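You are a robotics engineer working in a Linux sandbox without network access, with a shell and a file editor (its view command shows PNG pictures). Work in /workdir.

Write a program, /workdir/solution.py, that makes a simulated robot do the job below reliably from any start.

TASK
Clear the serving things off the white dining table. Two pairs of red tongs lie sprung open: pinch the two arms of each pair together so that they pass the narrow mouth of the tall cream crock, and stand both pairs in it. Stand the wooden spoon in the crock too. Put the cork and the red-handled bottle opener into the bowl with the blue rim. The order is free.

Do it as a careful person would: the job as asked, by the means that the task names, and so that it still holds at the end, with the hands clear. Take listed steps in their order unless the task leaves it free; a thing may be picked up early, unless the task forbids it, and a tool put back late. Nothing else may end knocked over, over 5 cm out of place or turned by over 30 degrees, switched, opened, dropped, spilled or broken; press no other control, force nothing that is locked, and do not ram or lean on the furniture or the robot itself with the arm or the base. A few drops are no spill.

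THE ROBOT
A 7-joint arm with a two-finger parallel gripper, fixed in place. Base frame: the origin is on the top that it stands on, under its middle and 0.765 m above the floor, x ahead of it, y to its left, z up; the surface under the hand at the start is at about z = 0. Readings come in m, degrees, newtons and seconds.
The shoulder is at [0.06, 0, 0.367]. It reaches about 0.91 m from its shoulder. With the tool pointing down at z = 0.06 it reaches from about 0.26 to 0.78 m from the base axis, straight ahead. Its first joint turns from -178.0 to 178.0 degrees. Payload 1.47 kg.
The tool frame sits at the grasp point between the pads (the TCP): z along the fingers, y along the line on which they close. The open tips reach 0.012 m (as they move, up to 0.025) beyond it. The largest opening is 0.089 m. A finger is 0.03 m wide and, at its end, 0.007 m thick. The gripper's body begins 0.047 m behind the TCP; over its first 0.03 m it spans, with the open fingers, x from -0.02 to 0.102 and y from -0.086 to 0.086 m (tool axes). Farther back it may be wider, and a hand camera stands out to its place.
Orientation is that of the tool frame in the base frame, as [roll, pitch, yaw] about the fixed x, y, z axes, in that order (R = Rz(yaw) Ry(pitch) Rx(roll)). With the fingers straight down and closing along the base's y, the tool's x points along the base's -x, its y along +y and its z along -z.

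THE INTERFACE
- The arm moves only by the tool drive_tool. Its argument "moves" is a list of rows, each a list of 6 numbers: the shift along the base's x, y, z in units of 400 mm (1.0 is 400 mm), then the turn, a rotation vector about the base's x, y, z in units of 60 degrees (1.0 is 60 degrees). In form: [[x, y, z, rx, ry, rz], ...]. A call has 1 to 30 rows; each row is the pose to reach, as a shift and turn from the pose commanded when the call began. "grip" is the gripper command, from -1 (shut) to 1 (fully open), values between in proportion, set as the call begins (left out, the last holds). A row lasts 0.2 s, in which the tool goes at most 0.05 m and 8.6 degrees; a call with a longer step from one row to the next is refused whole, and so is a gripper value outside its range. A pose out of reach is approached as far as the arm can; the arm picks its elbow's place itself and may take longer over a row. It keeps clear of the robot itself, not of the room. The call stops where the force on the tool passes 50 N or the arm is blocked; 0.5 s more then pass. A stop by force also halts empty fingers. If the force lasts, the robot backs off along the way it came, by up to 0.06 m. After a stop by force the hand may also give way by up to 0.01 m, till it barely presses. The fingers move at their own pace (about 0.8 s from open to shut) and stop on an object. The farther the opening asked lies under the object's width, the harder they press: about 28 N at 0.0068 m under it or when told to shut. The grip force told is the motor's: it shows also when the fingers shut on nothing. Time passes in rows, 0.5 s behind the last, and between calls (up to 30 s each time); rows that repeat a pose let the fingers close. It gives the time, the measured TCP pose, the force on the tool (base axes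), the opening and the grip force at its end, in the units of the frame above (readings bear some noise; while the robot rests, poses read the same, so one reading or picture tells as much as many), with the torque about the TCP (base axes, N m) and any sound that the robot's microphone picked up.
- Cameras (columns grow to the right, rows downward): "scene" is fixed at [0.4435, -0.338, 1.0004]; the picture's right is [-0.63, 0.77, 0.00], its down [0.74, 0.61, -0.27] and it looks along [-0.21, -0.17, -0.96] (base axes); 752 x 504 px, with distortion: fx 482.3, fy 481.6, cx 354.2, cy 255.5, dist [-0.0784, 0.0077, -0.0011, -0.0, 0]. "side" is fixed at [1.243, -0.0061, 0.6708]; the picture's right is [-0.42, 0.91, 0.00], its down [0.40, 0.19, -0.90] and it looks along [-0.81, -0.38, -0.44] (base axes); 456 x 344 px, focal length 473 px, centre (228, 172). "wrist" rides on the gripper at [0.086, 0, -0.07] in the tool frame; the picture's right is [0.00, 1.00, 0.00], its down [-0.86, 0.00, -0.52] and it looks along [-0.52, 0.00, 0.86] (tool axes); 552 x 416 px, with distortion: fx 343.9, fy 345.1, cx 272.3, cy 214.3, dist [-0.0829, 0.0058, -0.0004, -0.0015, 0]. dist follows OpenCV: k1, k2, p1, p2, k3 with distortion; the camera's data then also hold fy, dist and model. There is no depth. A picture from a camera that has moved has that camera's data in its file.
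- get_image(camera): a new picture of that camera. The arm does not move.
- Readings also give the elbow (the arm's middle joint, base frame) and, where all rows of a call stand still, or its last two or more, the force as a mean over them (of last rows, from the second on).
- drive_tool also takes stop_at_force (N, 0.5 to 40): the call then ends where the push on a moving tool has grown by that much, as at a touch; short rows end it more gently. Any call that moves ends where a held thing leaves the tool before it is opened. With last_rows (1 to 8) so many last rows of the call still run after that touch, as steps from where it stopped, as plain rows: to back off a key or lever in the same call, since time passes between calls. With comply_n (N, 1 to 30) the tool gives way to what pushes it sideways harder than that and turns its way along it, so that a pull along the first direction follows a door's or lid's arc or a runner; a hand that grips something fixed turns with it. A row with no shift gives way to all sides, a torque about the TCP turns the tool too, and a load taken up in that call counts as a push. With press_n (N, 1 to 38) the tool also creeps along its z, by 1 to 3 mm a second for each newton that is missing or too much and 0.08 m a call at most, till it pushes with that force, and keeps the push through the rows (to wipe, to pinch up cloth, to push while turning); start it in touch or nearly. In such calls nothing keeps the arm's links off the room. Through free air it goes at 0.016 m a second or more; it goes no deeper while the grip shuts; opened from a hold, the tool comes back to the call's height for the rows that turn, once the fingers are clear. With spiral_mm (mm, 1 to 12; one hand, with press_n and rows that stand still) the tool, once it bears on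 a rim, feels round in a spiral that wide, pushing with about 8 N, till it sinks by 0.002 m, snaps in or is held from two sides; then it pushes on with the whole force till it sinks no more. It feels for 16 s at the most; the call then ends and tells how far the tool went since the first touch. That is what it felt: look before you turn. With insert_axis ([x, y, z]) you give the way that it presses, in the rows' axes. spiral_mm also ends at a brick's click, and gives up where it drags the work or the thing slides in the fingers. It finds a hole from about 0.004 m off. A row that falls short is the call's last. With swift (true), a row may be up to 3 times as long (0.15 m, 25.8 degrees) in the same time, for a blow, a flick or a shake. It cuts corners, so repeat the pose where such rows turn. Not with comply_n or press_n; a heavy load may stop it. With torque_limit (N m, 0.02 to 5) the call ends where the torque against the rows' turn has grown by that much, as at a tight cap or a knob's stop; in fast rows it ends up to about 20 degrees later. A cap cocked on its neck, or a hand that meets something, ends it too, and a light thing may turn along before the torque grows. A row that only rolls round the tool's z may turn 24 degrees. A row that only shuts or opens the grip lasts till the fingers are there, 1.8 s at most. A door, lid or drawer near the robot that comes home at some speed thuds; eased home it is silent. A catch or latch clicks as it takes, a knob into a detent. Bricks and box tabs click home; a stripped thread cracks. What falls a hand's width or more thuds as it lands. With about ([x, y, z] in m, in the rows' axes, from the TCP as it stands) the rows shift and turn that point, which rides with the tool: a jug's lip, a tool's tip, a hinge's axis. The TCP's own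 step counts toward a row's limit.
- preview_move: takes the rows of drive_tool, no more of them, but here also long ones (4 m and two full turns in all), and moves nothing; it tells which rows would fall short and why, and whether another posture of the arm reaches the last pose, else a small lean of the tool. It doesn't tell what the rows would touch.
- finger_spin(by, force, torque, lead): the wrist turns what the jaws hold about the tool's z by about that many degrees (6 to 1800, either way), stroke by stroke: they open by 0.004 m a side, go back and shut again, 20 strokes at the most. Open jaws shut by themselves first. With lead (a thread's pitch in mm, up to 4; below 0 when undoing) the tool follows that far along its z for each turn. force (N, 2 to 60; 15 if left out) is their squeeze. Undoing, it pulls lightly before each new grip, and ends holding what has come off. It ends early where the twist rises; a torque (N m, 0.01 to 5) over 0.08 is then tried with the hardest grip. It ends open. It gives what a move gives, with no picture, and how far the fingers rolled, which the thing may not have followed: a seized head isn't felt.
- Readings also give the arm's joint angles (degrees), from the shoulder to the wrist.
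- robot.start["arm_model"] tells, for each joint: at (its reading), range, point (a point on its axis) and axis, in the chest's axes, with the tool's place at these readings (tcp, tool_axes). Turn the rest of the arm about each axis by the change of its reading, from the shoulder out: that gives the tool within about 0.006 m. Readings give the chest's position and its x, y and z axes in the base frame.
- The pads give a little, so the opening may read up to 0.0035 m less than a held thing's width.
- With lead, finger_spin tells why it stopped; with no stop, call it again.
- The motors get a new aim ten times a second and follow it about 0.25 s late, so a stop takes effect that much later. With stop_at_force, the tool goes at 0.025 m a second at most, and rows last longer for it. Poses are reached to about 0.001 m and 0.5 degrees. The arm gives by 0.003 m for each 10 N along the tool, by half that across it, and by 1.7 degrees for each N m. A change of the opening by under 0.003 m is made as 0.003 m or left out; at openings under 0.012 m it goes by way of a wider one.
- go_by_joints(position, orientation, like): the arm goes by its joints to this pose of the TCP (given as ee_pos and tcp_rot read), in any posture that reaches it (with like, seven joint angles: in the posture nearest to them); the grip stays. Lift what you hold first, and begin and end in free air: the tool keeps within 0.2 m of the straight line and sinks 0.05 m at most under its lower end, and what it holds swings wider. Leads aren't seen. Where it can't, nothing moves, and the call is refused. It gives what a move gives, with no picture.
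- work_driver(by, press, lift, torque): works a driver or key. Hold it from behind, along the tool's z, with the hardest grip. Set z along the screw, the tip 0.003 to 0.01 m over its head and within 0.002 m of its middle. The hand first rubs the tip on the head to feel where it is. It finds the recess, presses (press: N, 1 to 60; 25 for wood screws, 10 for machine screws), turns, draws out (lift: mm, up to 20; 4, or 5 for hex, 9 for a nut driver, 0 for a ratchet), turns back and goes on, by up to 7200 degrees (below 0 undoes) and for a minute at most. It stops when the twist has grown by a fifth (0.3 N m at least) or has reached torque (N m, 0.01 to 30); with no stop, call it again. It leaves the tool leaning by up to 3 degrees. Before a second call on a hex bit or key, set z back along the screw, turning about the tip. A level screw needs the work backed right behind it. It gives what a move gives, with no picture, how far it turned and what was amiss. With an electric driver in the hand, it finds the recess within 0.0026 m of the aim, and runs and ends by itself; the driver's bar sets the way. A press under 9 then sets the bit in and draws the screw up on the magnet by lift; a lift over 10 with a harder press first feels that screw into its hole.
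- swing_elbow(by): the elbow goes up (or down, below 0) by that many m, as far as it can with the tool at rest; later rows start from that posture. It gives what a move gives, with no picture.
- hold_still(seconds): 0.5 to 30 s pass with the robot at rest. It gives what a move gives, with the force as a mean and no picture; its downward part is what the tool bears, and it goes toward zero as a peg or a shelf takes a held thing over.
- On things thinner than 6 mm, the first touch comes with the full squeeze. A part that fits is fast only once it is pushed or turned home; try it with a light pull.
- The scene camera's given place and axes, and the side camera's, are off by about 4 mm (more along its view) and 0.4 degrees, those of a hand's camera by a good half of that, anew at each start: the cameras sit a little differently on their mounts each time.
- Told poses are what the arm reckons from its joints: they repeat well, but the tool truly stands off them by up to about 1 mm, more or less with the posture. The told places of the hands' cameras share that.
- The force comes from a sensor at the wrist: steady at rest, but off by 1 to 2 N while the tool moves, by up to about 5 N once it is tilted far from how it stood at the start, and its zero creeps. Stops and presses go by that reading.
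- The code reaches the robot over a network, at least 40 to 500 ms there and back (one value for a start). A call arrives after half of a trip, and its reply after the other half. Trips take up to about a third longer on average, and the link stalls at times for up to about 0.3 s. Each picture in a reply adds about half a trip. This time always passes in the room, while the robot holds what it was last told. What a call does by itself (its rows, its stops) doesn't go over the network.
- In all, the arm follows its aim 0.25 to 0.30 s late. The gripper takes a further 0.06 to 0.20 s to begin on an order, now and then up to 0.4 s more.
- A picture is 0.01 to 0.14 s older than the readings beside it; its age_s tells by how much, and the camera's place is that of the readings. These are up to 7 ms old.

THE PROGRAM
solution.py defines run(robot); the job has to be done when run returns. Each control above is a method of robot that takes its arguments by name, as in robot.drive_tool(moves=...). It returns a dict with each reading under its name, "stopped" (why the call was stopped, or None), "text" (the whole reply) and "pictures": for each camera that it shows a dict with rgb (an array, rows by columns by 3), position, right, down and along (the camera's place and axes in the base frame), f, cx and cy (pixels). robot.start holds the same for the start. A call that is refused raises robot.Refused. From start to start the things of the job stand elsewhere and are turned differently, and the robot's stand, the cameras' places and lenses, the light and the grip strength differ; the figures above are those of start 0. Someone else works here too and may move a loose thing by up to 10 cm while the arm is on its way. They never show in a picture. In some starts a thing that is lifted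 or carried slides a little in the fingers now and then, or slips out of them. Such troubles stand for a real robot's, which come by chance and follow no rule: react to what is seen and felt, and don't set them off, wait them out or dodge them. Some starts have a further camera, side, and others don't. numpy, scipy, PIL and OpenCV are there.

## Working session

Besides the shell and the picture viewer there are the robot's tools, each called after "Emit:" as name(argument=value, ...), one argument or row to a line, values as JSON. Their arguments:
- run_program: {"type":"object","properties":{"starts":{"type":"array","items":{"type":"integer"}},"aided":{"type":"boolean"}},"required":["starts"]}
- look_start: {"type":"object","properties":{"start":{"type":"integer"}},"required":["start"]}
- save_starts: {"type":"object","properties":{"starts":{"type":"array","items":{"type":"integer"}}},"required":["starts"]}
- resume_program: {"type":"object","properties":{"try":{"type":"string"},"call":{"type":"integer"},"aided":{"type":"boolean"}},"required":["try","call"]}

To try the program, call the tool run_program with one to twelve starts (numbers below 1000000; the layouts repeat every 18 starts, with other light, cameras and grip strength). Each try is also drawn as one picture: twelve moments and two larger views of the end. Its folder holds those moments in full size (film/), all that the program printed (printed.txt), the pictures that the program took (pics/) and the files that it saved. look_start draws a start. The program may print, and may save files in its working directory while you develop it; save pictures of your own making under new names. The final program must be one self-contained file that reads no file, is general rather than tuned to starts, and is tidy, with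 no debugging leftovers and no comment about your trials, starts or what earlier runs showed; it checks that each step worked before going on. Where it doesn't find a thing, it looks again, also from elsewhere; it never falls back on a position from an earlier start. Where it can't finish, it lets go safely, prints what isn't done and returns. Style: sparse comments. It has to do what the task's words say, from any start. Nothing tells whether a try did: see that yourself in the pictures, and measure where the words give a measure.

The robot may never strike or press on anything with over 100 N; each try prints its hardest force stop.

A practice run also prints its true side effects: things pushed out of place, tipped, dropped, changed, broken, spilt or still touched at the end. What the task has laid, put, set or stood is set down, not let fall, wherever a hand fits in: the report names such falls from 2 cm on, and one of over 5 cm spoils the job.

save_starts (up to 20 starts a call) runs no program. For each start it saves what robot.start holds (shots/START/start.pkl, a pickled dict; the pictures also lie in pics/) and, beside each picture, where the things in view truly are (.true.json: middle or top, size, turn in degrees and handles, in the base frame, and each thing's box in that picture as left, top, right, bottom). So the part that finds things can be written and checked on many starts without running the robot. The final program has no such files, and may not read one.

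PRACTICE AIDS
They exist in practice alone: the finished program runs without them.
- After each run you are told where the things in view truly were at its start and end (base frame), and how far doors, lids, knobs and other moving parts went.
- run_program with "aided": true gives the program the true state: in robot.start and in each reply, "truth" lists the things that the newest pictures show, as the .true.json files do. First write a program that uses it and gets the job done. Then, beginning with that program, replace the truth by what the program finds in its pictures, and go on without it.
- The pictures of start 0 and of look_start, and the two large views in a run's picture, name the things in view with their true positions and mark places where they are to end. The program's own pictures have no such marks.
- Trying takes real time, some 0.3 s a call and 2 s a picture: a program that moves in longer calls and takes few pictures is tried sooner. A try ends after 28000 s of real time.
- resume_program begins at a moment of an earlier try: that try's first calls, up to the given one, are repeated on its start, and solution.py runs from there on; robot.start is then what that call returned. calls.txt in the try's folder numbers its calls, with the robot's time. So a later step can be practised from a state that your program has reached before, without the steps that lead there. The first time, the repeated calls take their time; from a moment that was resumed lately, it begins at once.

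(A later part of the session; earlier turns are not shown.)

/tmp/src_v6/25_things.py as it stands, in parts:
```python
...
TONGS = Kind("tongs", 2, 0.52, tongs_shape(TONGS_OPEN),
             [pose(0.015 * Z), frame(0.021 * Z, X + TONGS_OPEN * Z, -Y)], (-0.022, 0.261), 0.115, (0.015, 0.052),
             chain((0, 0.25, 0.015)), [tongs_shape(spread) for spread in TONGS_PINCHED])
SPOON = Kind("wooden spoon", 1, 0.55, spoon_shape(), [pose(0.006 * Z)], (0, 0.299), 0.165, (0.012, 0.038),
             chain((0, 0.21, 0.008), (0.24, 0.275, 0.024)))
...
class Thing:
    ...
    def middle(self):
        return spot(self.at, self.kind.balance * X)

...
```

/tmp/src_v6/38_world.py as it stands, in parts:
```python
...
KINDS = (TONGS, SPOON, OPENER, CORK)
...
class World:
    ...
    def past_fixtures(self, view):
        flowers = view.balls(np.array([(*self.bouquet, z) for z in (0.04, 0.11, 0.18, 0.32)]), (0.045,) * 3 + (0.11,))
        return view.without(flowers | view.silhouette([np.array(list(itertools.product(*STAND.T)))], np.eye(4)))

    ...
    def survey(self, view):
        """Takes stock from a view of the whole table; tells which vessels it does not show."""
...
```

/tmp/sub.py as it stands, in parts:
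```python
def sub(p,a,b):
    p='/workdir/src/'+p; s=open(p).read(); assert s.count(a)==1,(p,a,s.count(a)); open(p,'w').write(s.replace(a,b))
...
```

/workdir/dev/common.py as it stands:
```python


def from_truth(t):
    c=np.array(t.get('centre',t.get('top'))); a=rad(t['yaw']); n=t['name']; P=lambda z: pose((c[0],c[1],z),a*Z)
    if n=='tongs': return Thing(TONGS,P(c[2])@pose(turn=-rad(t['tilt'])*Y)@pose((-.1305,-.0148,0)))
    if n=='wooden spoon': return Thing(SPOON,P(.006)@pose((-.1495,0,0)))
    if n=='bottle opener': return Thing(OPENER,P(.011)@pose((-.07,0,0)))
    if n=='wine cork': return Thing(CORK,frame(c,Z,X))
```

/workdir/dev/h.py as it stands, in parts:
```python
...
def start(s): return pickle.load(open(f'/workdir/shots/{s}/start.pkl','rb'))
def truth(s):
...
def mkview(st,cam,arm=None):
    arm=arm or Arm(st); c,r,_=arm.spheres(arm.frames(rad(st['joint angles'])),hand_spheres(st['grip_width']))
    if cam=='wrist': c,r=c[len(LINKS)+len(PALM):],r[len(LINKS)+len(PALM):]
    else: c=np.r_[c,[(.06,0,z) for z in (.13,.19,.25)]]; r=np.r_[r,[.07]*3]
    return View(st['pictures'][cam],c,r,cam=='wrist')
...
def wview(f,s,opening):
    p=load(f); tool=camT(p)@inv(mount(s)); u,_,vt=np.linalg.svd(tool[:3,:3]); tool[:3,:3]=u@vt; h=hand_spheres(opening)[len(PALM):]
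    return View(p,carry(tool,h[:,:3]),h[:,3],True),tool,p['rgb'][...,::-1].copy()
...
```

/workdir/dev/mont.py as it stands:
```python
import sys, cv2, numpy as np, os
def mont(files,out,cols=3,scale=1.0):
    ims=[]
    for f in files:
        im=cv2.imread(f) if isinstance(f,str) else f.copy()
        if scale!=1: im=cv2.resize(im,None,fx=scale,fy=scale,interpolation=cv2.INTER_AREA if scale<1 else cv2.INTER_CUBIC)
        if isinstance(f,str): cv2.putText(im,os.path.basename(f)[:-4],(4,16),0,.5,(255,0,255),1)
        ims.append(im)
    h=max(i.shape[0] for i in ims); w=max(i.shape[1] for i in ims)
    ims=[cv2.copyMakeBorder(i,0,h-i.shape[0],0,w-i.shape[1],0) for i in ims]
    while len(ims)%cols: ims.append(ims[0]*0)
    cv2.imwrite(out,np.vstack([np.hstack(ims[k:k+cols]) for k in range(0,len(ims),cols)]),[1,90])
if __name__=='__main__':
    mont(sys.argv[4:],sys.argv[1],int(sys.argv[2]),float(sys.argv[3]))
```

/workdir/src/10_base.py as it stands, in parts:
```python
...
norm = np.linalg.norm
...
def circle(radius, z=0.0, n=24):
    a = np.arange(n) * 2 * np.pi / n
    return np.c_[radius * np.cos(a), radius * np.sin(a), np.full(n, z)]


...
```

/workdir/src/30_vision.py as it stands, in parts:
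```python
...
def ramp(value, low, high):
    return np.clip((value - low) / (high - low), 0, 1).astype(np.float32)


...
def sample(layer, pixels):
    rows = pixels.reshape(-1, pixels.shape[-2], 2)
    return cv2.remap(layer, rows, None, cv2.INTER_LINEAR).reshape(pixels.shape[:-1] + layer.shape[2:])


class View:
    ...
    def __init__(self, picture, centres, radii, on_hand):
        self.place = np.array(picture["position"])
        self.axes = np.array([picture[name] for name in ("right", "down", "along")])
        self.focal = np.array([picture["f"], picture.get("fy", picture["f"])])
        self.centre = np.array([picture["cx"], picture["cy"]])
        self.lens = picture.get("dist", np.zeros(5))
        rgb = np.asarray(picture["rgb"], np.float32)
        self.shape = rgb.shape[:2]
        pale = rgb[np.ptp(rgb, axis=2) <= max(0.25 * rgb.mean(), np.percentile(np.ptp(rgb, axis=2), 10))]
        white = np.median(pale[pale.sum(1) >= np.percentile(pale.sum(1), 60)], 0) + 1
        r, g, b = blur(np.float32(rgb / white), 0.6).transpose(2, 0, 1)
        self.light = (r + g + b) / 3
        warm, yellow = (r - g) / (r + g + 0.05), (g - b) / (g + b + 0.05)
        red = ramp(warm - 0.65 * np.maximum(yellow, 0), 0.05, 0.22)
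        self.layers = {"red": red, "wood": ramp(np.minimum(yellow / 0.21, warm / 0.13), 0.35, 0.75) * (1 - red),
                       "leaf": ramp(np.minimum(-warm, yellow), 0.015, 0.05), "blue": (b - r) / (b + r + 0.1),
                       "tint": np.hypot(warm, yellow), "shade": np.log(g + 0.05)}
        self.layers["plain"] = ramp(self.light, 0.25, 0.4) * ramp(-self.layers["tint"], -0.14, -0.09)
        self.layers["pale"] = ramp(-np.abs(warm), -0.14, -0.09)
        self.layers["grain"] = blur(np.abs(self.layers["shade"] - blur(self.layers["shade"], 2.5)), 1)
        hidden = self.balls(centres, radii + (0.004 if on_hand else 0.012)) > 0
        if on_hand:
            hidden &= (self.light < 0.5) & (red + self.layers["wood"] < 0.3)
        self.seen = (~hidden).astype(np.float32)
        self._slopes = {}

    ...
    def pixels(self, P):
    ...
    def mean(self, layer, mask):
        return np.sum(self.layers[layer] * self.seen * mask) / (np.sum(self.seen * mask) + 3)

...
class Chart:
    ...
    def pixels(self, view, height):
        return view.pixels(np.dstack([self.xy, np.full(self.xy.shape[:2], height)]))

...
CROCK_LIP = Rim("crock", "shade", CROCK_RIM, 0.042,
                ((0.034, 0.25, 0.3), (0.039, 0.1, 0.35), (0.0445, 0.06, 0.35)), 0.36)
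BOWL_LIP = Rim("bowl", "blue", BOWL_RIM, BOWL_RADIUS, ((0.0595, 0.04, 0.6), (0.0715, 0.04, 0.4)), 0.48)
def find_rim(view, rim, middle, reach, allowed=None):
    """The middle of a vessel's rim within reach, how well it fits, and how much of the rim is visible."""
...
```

View /workdir/v/t.jpg

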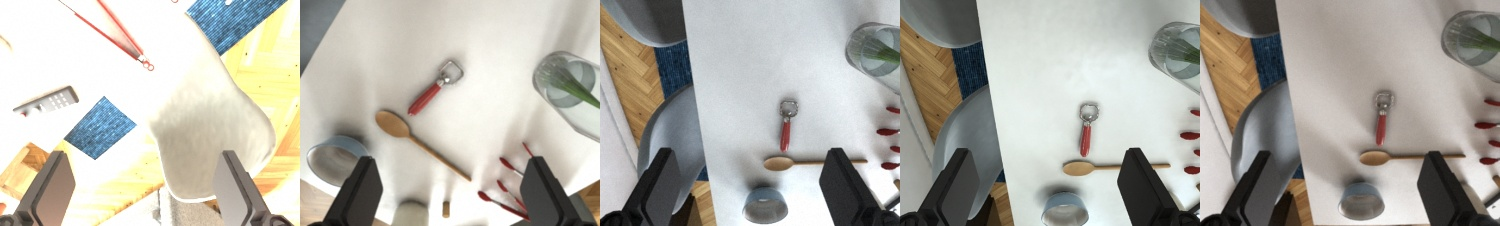

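```bash
cd /workdir && cat > dev/reg.py <<'E'
exec(open('/workdir/dev/h.py').read())
from multiprocessing import Pool
cv2.setNumThreads(1)
LAY={}
for s in list(range(1000,1120)):
    if os.path.exists(f'/workdir/shots/{s}/start.pkl'):
        L=LAY.setdefault(s%18,{})
        for t in truth(s):
            c=t.get('centre',t.get('top')); n='crock' if 'crock' in t['name'] else t['name']
            L[(n,round(c[0],2),round(c[1],2))]=np.array(c[:2])
def one(s):
    st=start(s); v=mkview(st,'scene'); out=[]
    try: w=World(v); lost=w.survey(v)
    except Trouble as e: return s,[str(e)]
    L=LAY[s%18]
    def near(name,xy): return min([norm(xy-c) for k,c in L.items() if name in k[0]],default=9)
    for t in w.loose:
        if near(t.kind.name,t.middle[:2])>0.04: out.append(f'FALSE {t.kind.name} {t.middle[:2].round(2)}')
    for r,xy in w.vessels.items():
        if near(r.name,xy)>0.03: out.append(f'FALSE {r.name} {xy.round(2)}')
    for k,c in L.items():
        kind=[x for x in KINDS if x.name in k[0]]; rim=[r for r in (CROCK_LIP,BOWL_LIP) if r.name in k[0]]
        found=[t.middle[:2] for t in w.loose if t.kind in kind]+[w.vessels[r] for r in rim if r in w.vessels]
        if (kind or rim) and min([norm(f-c) for f in found],default=9)>0.04:
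            ring=np.r_[c,.2 if 'crock' in k[0] else .02]+circle(.1 if kind and kind[0] in (SPOON,TONGS) else .05,0,12)
            if sample(w.past_fixtures(v).seen,v.pixels(ring)).mean()>.9: out.append(f'missed {k}')
    if w.laid: out.append('LAID '+str([k.name for k in w.laid]))
    return s,out
if __name__=='__main__':
    S=[s for s in range(1000,1120) if os.path.exists(f'/workdir/shots/{s}/start.pkl')]
    with Pool(2) as p:
        n=0
        for s,o in p.imap(one,S):
            n+=1
            if o: print(s,s%18,o,flush=True)
    print(n,'starts')
E
OMP_NUM_THREADS=1 OPENBLAS_NUM_THREADS=1 timeout 570 python3 dev/reg.py
```

```text
1008 0 ["missed ('tongs', 0.28, -0.39)"]
1013 5 ['FALSE bottle opener [ 0.02 -0.57]', "missed ('bottle opener', -0.01, -0.53)"]
1025 17 ["missed ('tongs', 0.28, -0.3)"]
1033 7 ['FALSE bottle opener [ 0.07 -0.59]', "missed ('bottle opener', 0.03, -0.57)"]
1056 12 ['FALSE bottle opener [ 0.05 -0.6 ]']
1085 5 ['FALSE bottle opener [ 0.02 -0.57]']
1087 7 ['FALSE bottle opener [ 0.07 -0.6 ]', "missed ('bottle opener', 0.03, -0.57)"]
1097 17 ['FALSE bottle opener [ 0.07 -0.61]', "missed ('bottle opener', 0.03, -0.57)"]
115 starts
```

```bash
cd /workdir && python3 - <<'E'
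exec(open('/tmp/sub.py').read())
sub('30_vision.py','''        self.layers = {"red": red, "wood": ramp(np.minimum(yellow / 0.21, warm / 0.13), 0.35, 0.75) * (1 - red),
                       "leaf"''','''        wood = ramp(np.minimum(yellow / 0.21, warm / 0.13), 0.35, 0.75)
        # In an overexposed picture the colours fade where its red channel is at the limit.
        self.overexposed = (rgb.min(2) > 249).mean() > 0.3 and np.percentile(self.light, 3) > 0.17
        if self.overexposed:
            faded = ramp(r, 0.93, 0.98)
            red = np.maximum(red, faded * ramp(warm - np.maximum(yellow, 0), 0.025, 0.09))
            wood = np.maximum(wood, faded * ramp(yellow - 0.5 * warm, 0.015, 0.045))
        self.layers = {"red": red, "wood": wood * (1 - red),
                       "leaf"''')
E
cat > /tmp/ox.py <<'E'
exec(open('/workdir/dev/h.py').read())
R='/workdir/runs/036_start338/pics/'
ims=[]
for n in sys.argv[1:]:
    v,tool,im=wview(R+n+'_wrist.png',338,0.05)
    L=np.uint8(255*np.dstack([np.clip(-3*v.layers['shade'],0,1)*.5,v.layers['wood'],v.layers['red']]))
    print(n,v.overexposed,(im.min(2)>249).mean().round(2),np.percentile(v.light,[1,3,10]).round(2))
    ims.append(cv2.resize(np.hstack([im,L]),(560,210),interpolation=cv2.INTER_AREA))
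ims+=[ims[0]*0]*(-len(ims)%3)
cv2.imwrite('/workdir/v/t.jpg',np.vstack([np.hstack(ims[i:i+3]) for i in range(0,len(ims),3)]))
E
ls runs/036_start338/pics | grep wrist.png | tail -42 | cut -c1-3 | tr '\n' ' '; python3 /tmp/ox.py 012 060 141 150 174 218 $(ls runs/036_start338/pics | grep wrist.png | tail -32 | head -24 | cut -c1-3 | awk 'NR%4==1')
```

```text
449 451 454 457 460 474 478 491 495 508 522 524 527 538 540 543 554 556 559 570 572 575 589 593 596 600 605 608 613 616 623 625 628 630 633 638 647 650 653 659 662 665 012 True 0.69 [0.35 0.43 0.53]
060 True 0.68 [0.21 0.33 0.49]
141 True 0.7 [0.27 0.4  0.65]
150 True 0.74 [0.33 0.43 0.63]
174 True 0.85 [0.29 0.43 0.75]
218 True 0.83 [0.38 0.48 0.77]
522 True 0.78 [0.38 0.46 0.64]
540 True 0.85 [0.37 0.47 0.64]
559 True 0.78 [0.43 0.51 0.68]
589 True 0.71 [0.38 0.48 0.62]
605 True 0.75 [0.28 0.4  0.56]
623 True 0.8 [0.46 0.56 0.73]
```

View /workdir/v/t.jpg

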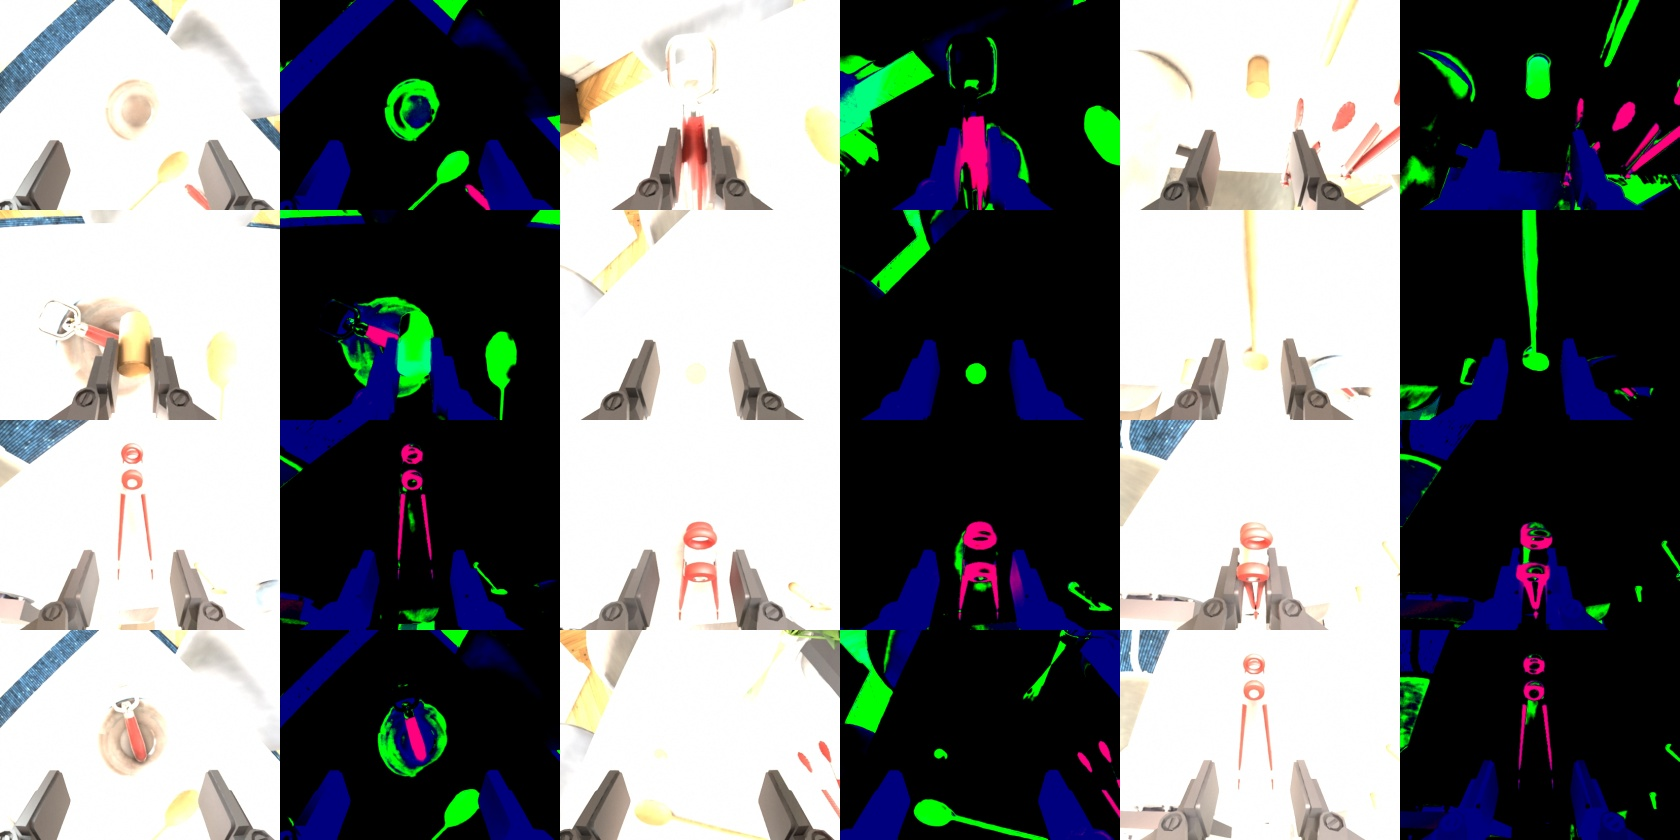

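```bash
cd /workdir && python3 - <<'E'
exec(open('/tmp/sub.py').read())
sub('30_vision.py','ramp(yellow - 0.5 * warm, 0.015, 0.045)','ramp(yellow - warm, 0.02, 0.045)')
E
cat > /tmp/ox2.py <<'E'
exec(open('/workdir/dev/h.py').read())
R='/workdir/runs/036_start338/pics/'
names=[f[-13:-10] for f in sorted(glob.glob(R+'*_wrist.png'))]
V={}
for n in names[1:]:
    v,tool,im=wview(R+n+'_wrist.png',338,0.025 if n in('060','119','124','150') else .085)
    b=np.array([.148,-.742]) if int(n)<30 else np.array([.157,-.746])
    px=v.pixels(np.r_[b,.06])
    if (px>70).all() and (px<(480,330)).all(): V[n]=v,b
opts={'blue':BOWL_LIP,'a':BOWL_LIP._replace(layer='shade',cues=((0.05,0.05,0.5),(0.058,0.02,0.5))),'b':BOWL_LIP._replace(layer='blue',radius=.064,cues=((0.048,0.03,0.5),(0.056,0.015,0.5))),'c':BOWL_LIP._replace(layer='blue',radius=.062,cues=((0.055,0.015,1),))}
for n,(v,b) in list(V.items())[:16]:
    o=[]
    for k,r in opts.items():
        xy,s,vis=find_rim(v,r,b+(.008,.008),0.02); xy2,s2,_=find_rim(v,r,b,0.16)
        o.append(f'{k} {(1000*(xy-b)).round().astype(int)} {s:.2f} far{1000*norm(xy2-b):.0f} {s2:.2f}')
    print(n,f'z{v.place[2]:.2f}',' | '.join(o))
print('crock')
for n in names[1:]:
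    v,tool,im=wview(R+n+'_wrist.png',338,.02); c=np.array([.435,-.545]); px=v.pixels(np.r_[c,.2])
    if (px>70).all() and (px<(480,330)).all():
        xy,s,vis=find_rim(v,CROCK_LIP,c,0.02); print(n,(1000*(xy-c)).round().astype(int),f'{s:.2f}',end='; ')
E
python3 /tmp/ox2.py
```

```text
012 z0.39 blue [1 3] 0.25 far3 0.25 | a [1 4] 0.33 far217 0.49 | b [8 1] 0.64 far9 0.64 | c [8 1] 0.62 far8 0.62
060 z0.27 blue [ 22 -15] 0.26 far27 0.28 | a [ 19 -14] 0.63 far25 0.59 | b [ 18 -13] 0.81 far22 0.87 | c [ 16 -13] 0.74 far24 0.66
119 z0.17 blue [21 12] 0.19 far24 0.19 | a [ 5 -6] 0.30 far141 0.48 | b [-6 27] 0.45 far132 0.48 | c [19 14] 0.38 far106 0.48
124 z0.09 blue [ 2 -1] 0.38 far3 0.38 | a [-9  7] 0.53 far18 0.60 | b [-6  4] 0.56 far7 0.56 | c [4 3] 0.52 far6 0.52
127 z0.17 blue [-9  6] 0.24 far17 0.24 | a [-10  23] 0.56 far37 0.51 | b [ 1 15] 0.61 far15 0.61 | c [ 1 24] 0.56 far7 0.54
150 z0.26 blue [13 -1] 0.27 far13 0.26 | a [16 -4] 0.48 far16 0.49 | b [ 8 -3] 0.73 far9 0.73 | c [12 -8] 0.70 far14 0.70
182 z0.33 blue [2 1] 0.27 far2 0.27 | a [21 -9] 0.53 far23 0.53 | b [14 -4] 0.72 far15 0.72 | c [ 8 -2] 0.66 far8 0.66
185 z0.42 blue [17 -2] 0.29 far16 0.29 | a [ 8 -5] 0.62 far10 0.62 | b [9 0] 0.87 far9 0.87 | c [ 8 -1] 0.88 far9 0.88
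227 z0.42 blue [2 1] 0.26 far3 0.26 | a [18 -8] 0.57 far20 0.57 | b [ 7 -2] 0.78 far8 0.78 | c [12 -5] 0.71 far13 0.71
319 z0.42 blue [3 1] 0.27 far3 0.27 | a [18 -8] 0.59 far19 0.59 | b [ 8 -2] 0.79 far8 0.79 | c [12 -5] 0.73 far13 0.73
360 z0.42 blue [2 1] 0.27 far3 0.27 | a [20 -6] 0.59 far21 0.59 | b [ 8 -1] 0.80 far8 0.80 | c [12 -5] 0.75 far13 0.74
380 z0.42 blue [6 1] 0.23 far6 0.23 | a [ 1 -7] 0.44 far176 0.89 | b [28 -8] 0.56 far29 0.56 | c [28 -6] 0.55 far29 0.55
399 z0.59 blue [6 3] 0.25 far6 0.25 | a [ 0 11] 0.52 far209 0.52 | b [16  2] 0.72 far16 0.72 | c [ 9 11] 0.63 far14 0.63
403 z0.59 blue [5 3] 0.20 far5 0.20 | a [6 1] 0.38 far171 0.58 | b [10  2] 0.51 far9 0.51 | c [ 9 10] 0.53 far14 0.53
420 z0.42 blue [17 -4] 0.27 far18 0.27 | a [22 -5] 0.57 far22 0.57 | b [ 9 -4] 0.82 far10 0.82 | c [10 -4] 0.79 far10 0.80
438 z0.42 blue [ 4 -1] 0.28 far4 0.27 | a [ 30 -12] 0.50 far32 0.50 | b [10  1] 0.60 far10 0.60 | c [10 -1] 0.60 far10 0.60
crock
008 [10 -1] 0.20; 190 [3 1] 0.27; 231 [4 2] 0.27; 327 [4 2] 0.28; 357 [ 4 -2] 0.27; 399 [5 1] 0.28; 417 [-1  9] 0.26; 457 [4 2] 0.37; 474 [12 -3] 0.30; 478 [12  2] 0.17; 491 [ 16 -10] 0.30; 495 [ 12 -17] 0.18; 508 [15 -9] 0.39; 593 [ 17 -12] 0.31; 630 [ 15 -10] 0.45; 638 [17 -8] 0.36; 647 [13 -8] 0.32; 650 [ 14 -10] 0.31; 
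```

```bash
cd /workdir && ls && wc -l src/*.py && cmp solution.py /tmp/final_v3.py; diff -r /tmp/src_v6 src
```

```text
__pycache__
dev
lg.sh
mk.sh
pics
runs
shots
solution.py
src
start0
v
  253 src/10_base.py
  217 src/20_motion.py
  125 src/25_things.py
  372 src/30_vision.py
  170 src/35_plan.py
  144 src/38_world.py
  681 src/40_job.py
 1962 total
diff -r /tmp/src_v6/10_base.py src/10_base.py
213a214
> POST, POST_RADIUS = (-0.12, 0.17), 0.02
228a230
>         post = norm(P[..., :2] - POST, axis=-1) - POST_RADIUS
234c236
<         return np.minimum.reduce([stand, column, crown, vase])
---
>         return np.minimum.reduce([stand, column, post, crown, vase])
diff -r /tmp/src_v6/30_vision.py src/30_vision.py
39c39,46
<         self.layers = {"red": red, "wood": ramp(np.minimum(yellow / 0.21, warm / 0.13), 0.35, 0.75) * (1 - red),
---
>         wood = ramp(np.minimum(yellow / 0.21, warm / 0.13), 0.35, 0.75)
>         # In an overexposed picture the colours fade where its red channel is at the limit.
>         self.overexposed = (rgb.min(2) > 249).mean() > 0.3 and np.percentile(self.light, 3) > 0.17
>         if self.overexposed:
>             faded = ramp(r, 0.93, 0.98)
>             red = np.maximum(red, faded * ramp(warm - np.maximum(yellow, 0), 0.025, 0.09))
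>             wood = np.maximum(wood, faded * ramp(yellow - warm, 0.02, 0.045))
>         self.layers = {"red": red, "wood": wood * (1 - red),
199,203c206,210
<     around = cv2.dilate(view.silhouette(kind.shape.coloured, thing.at), disc(9))
<     plain = view.without(thing.mask(view)).mean("plain", around)
<     # A strip of wooden floor at the picture's border can look like the cork.
<     if kind is CORK and around[1:-1, 1:-1].sum() < around.sum():
<         plain = min(plain, 0.33)
---
>     inside = np.pad(view.silhouette(kind.shape.coloured, thing.at), 9)
>     around = cv2.dilate(inside, disc(9)) - inside
>     # A strip of wooden floor along the picture's border can look like the spoon or the cork.
>     framed = around[9:-9, 9:-9].sum() / max(around.sum(), 1) if kind.shape.colour == "wood" else 1
>     plain = view.without(thing.mask(view)).mean("plain", around[9:-9, 9:-9]) * framed ** 3
diff -r /tmp/src_v6/40_job.py src/40_job.py
38c38
<         self.drawn, self.missed_grips = np.zeros(2), 0
---
>         self.drawn, self.missed_grips, self.failed_parks = np.zeros(2), 0, []
157,158c157,165
<         self.go(min(postures, key=lambda q: sample(self.scene.balls(*self.hiders(q)).astype("f"), pixels).mean()
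<                     + 0.03 * abs(q[0] - now[0])))
---
> 
>         def price(q):
>             hidden = sample(self.scene.balls(*self.hiders(q)).astype("f"), pixels).mean()
>             return hidden + 0.03 * abs(q[0] - now[0]) + sum(abs(q[0] - a) < rad(45) for a in self.failed_parks)
> 
>         q = min(postures, key=price)
>         self.failed_parks.append(q[0])
>         self.go(q)
>         self.failed_parks = []
```

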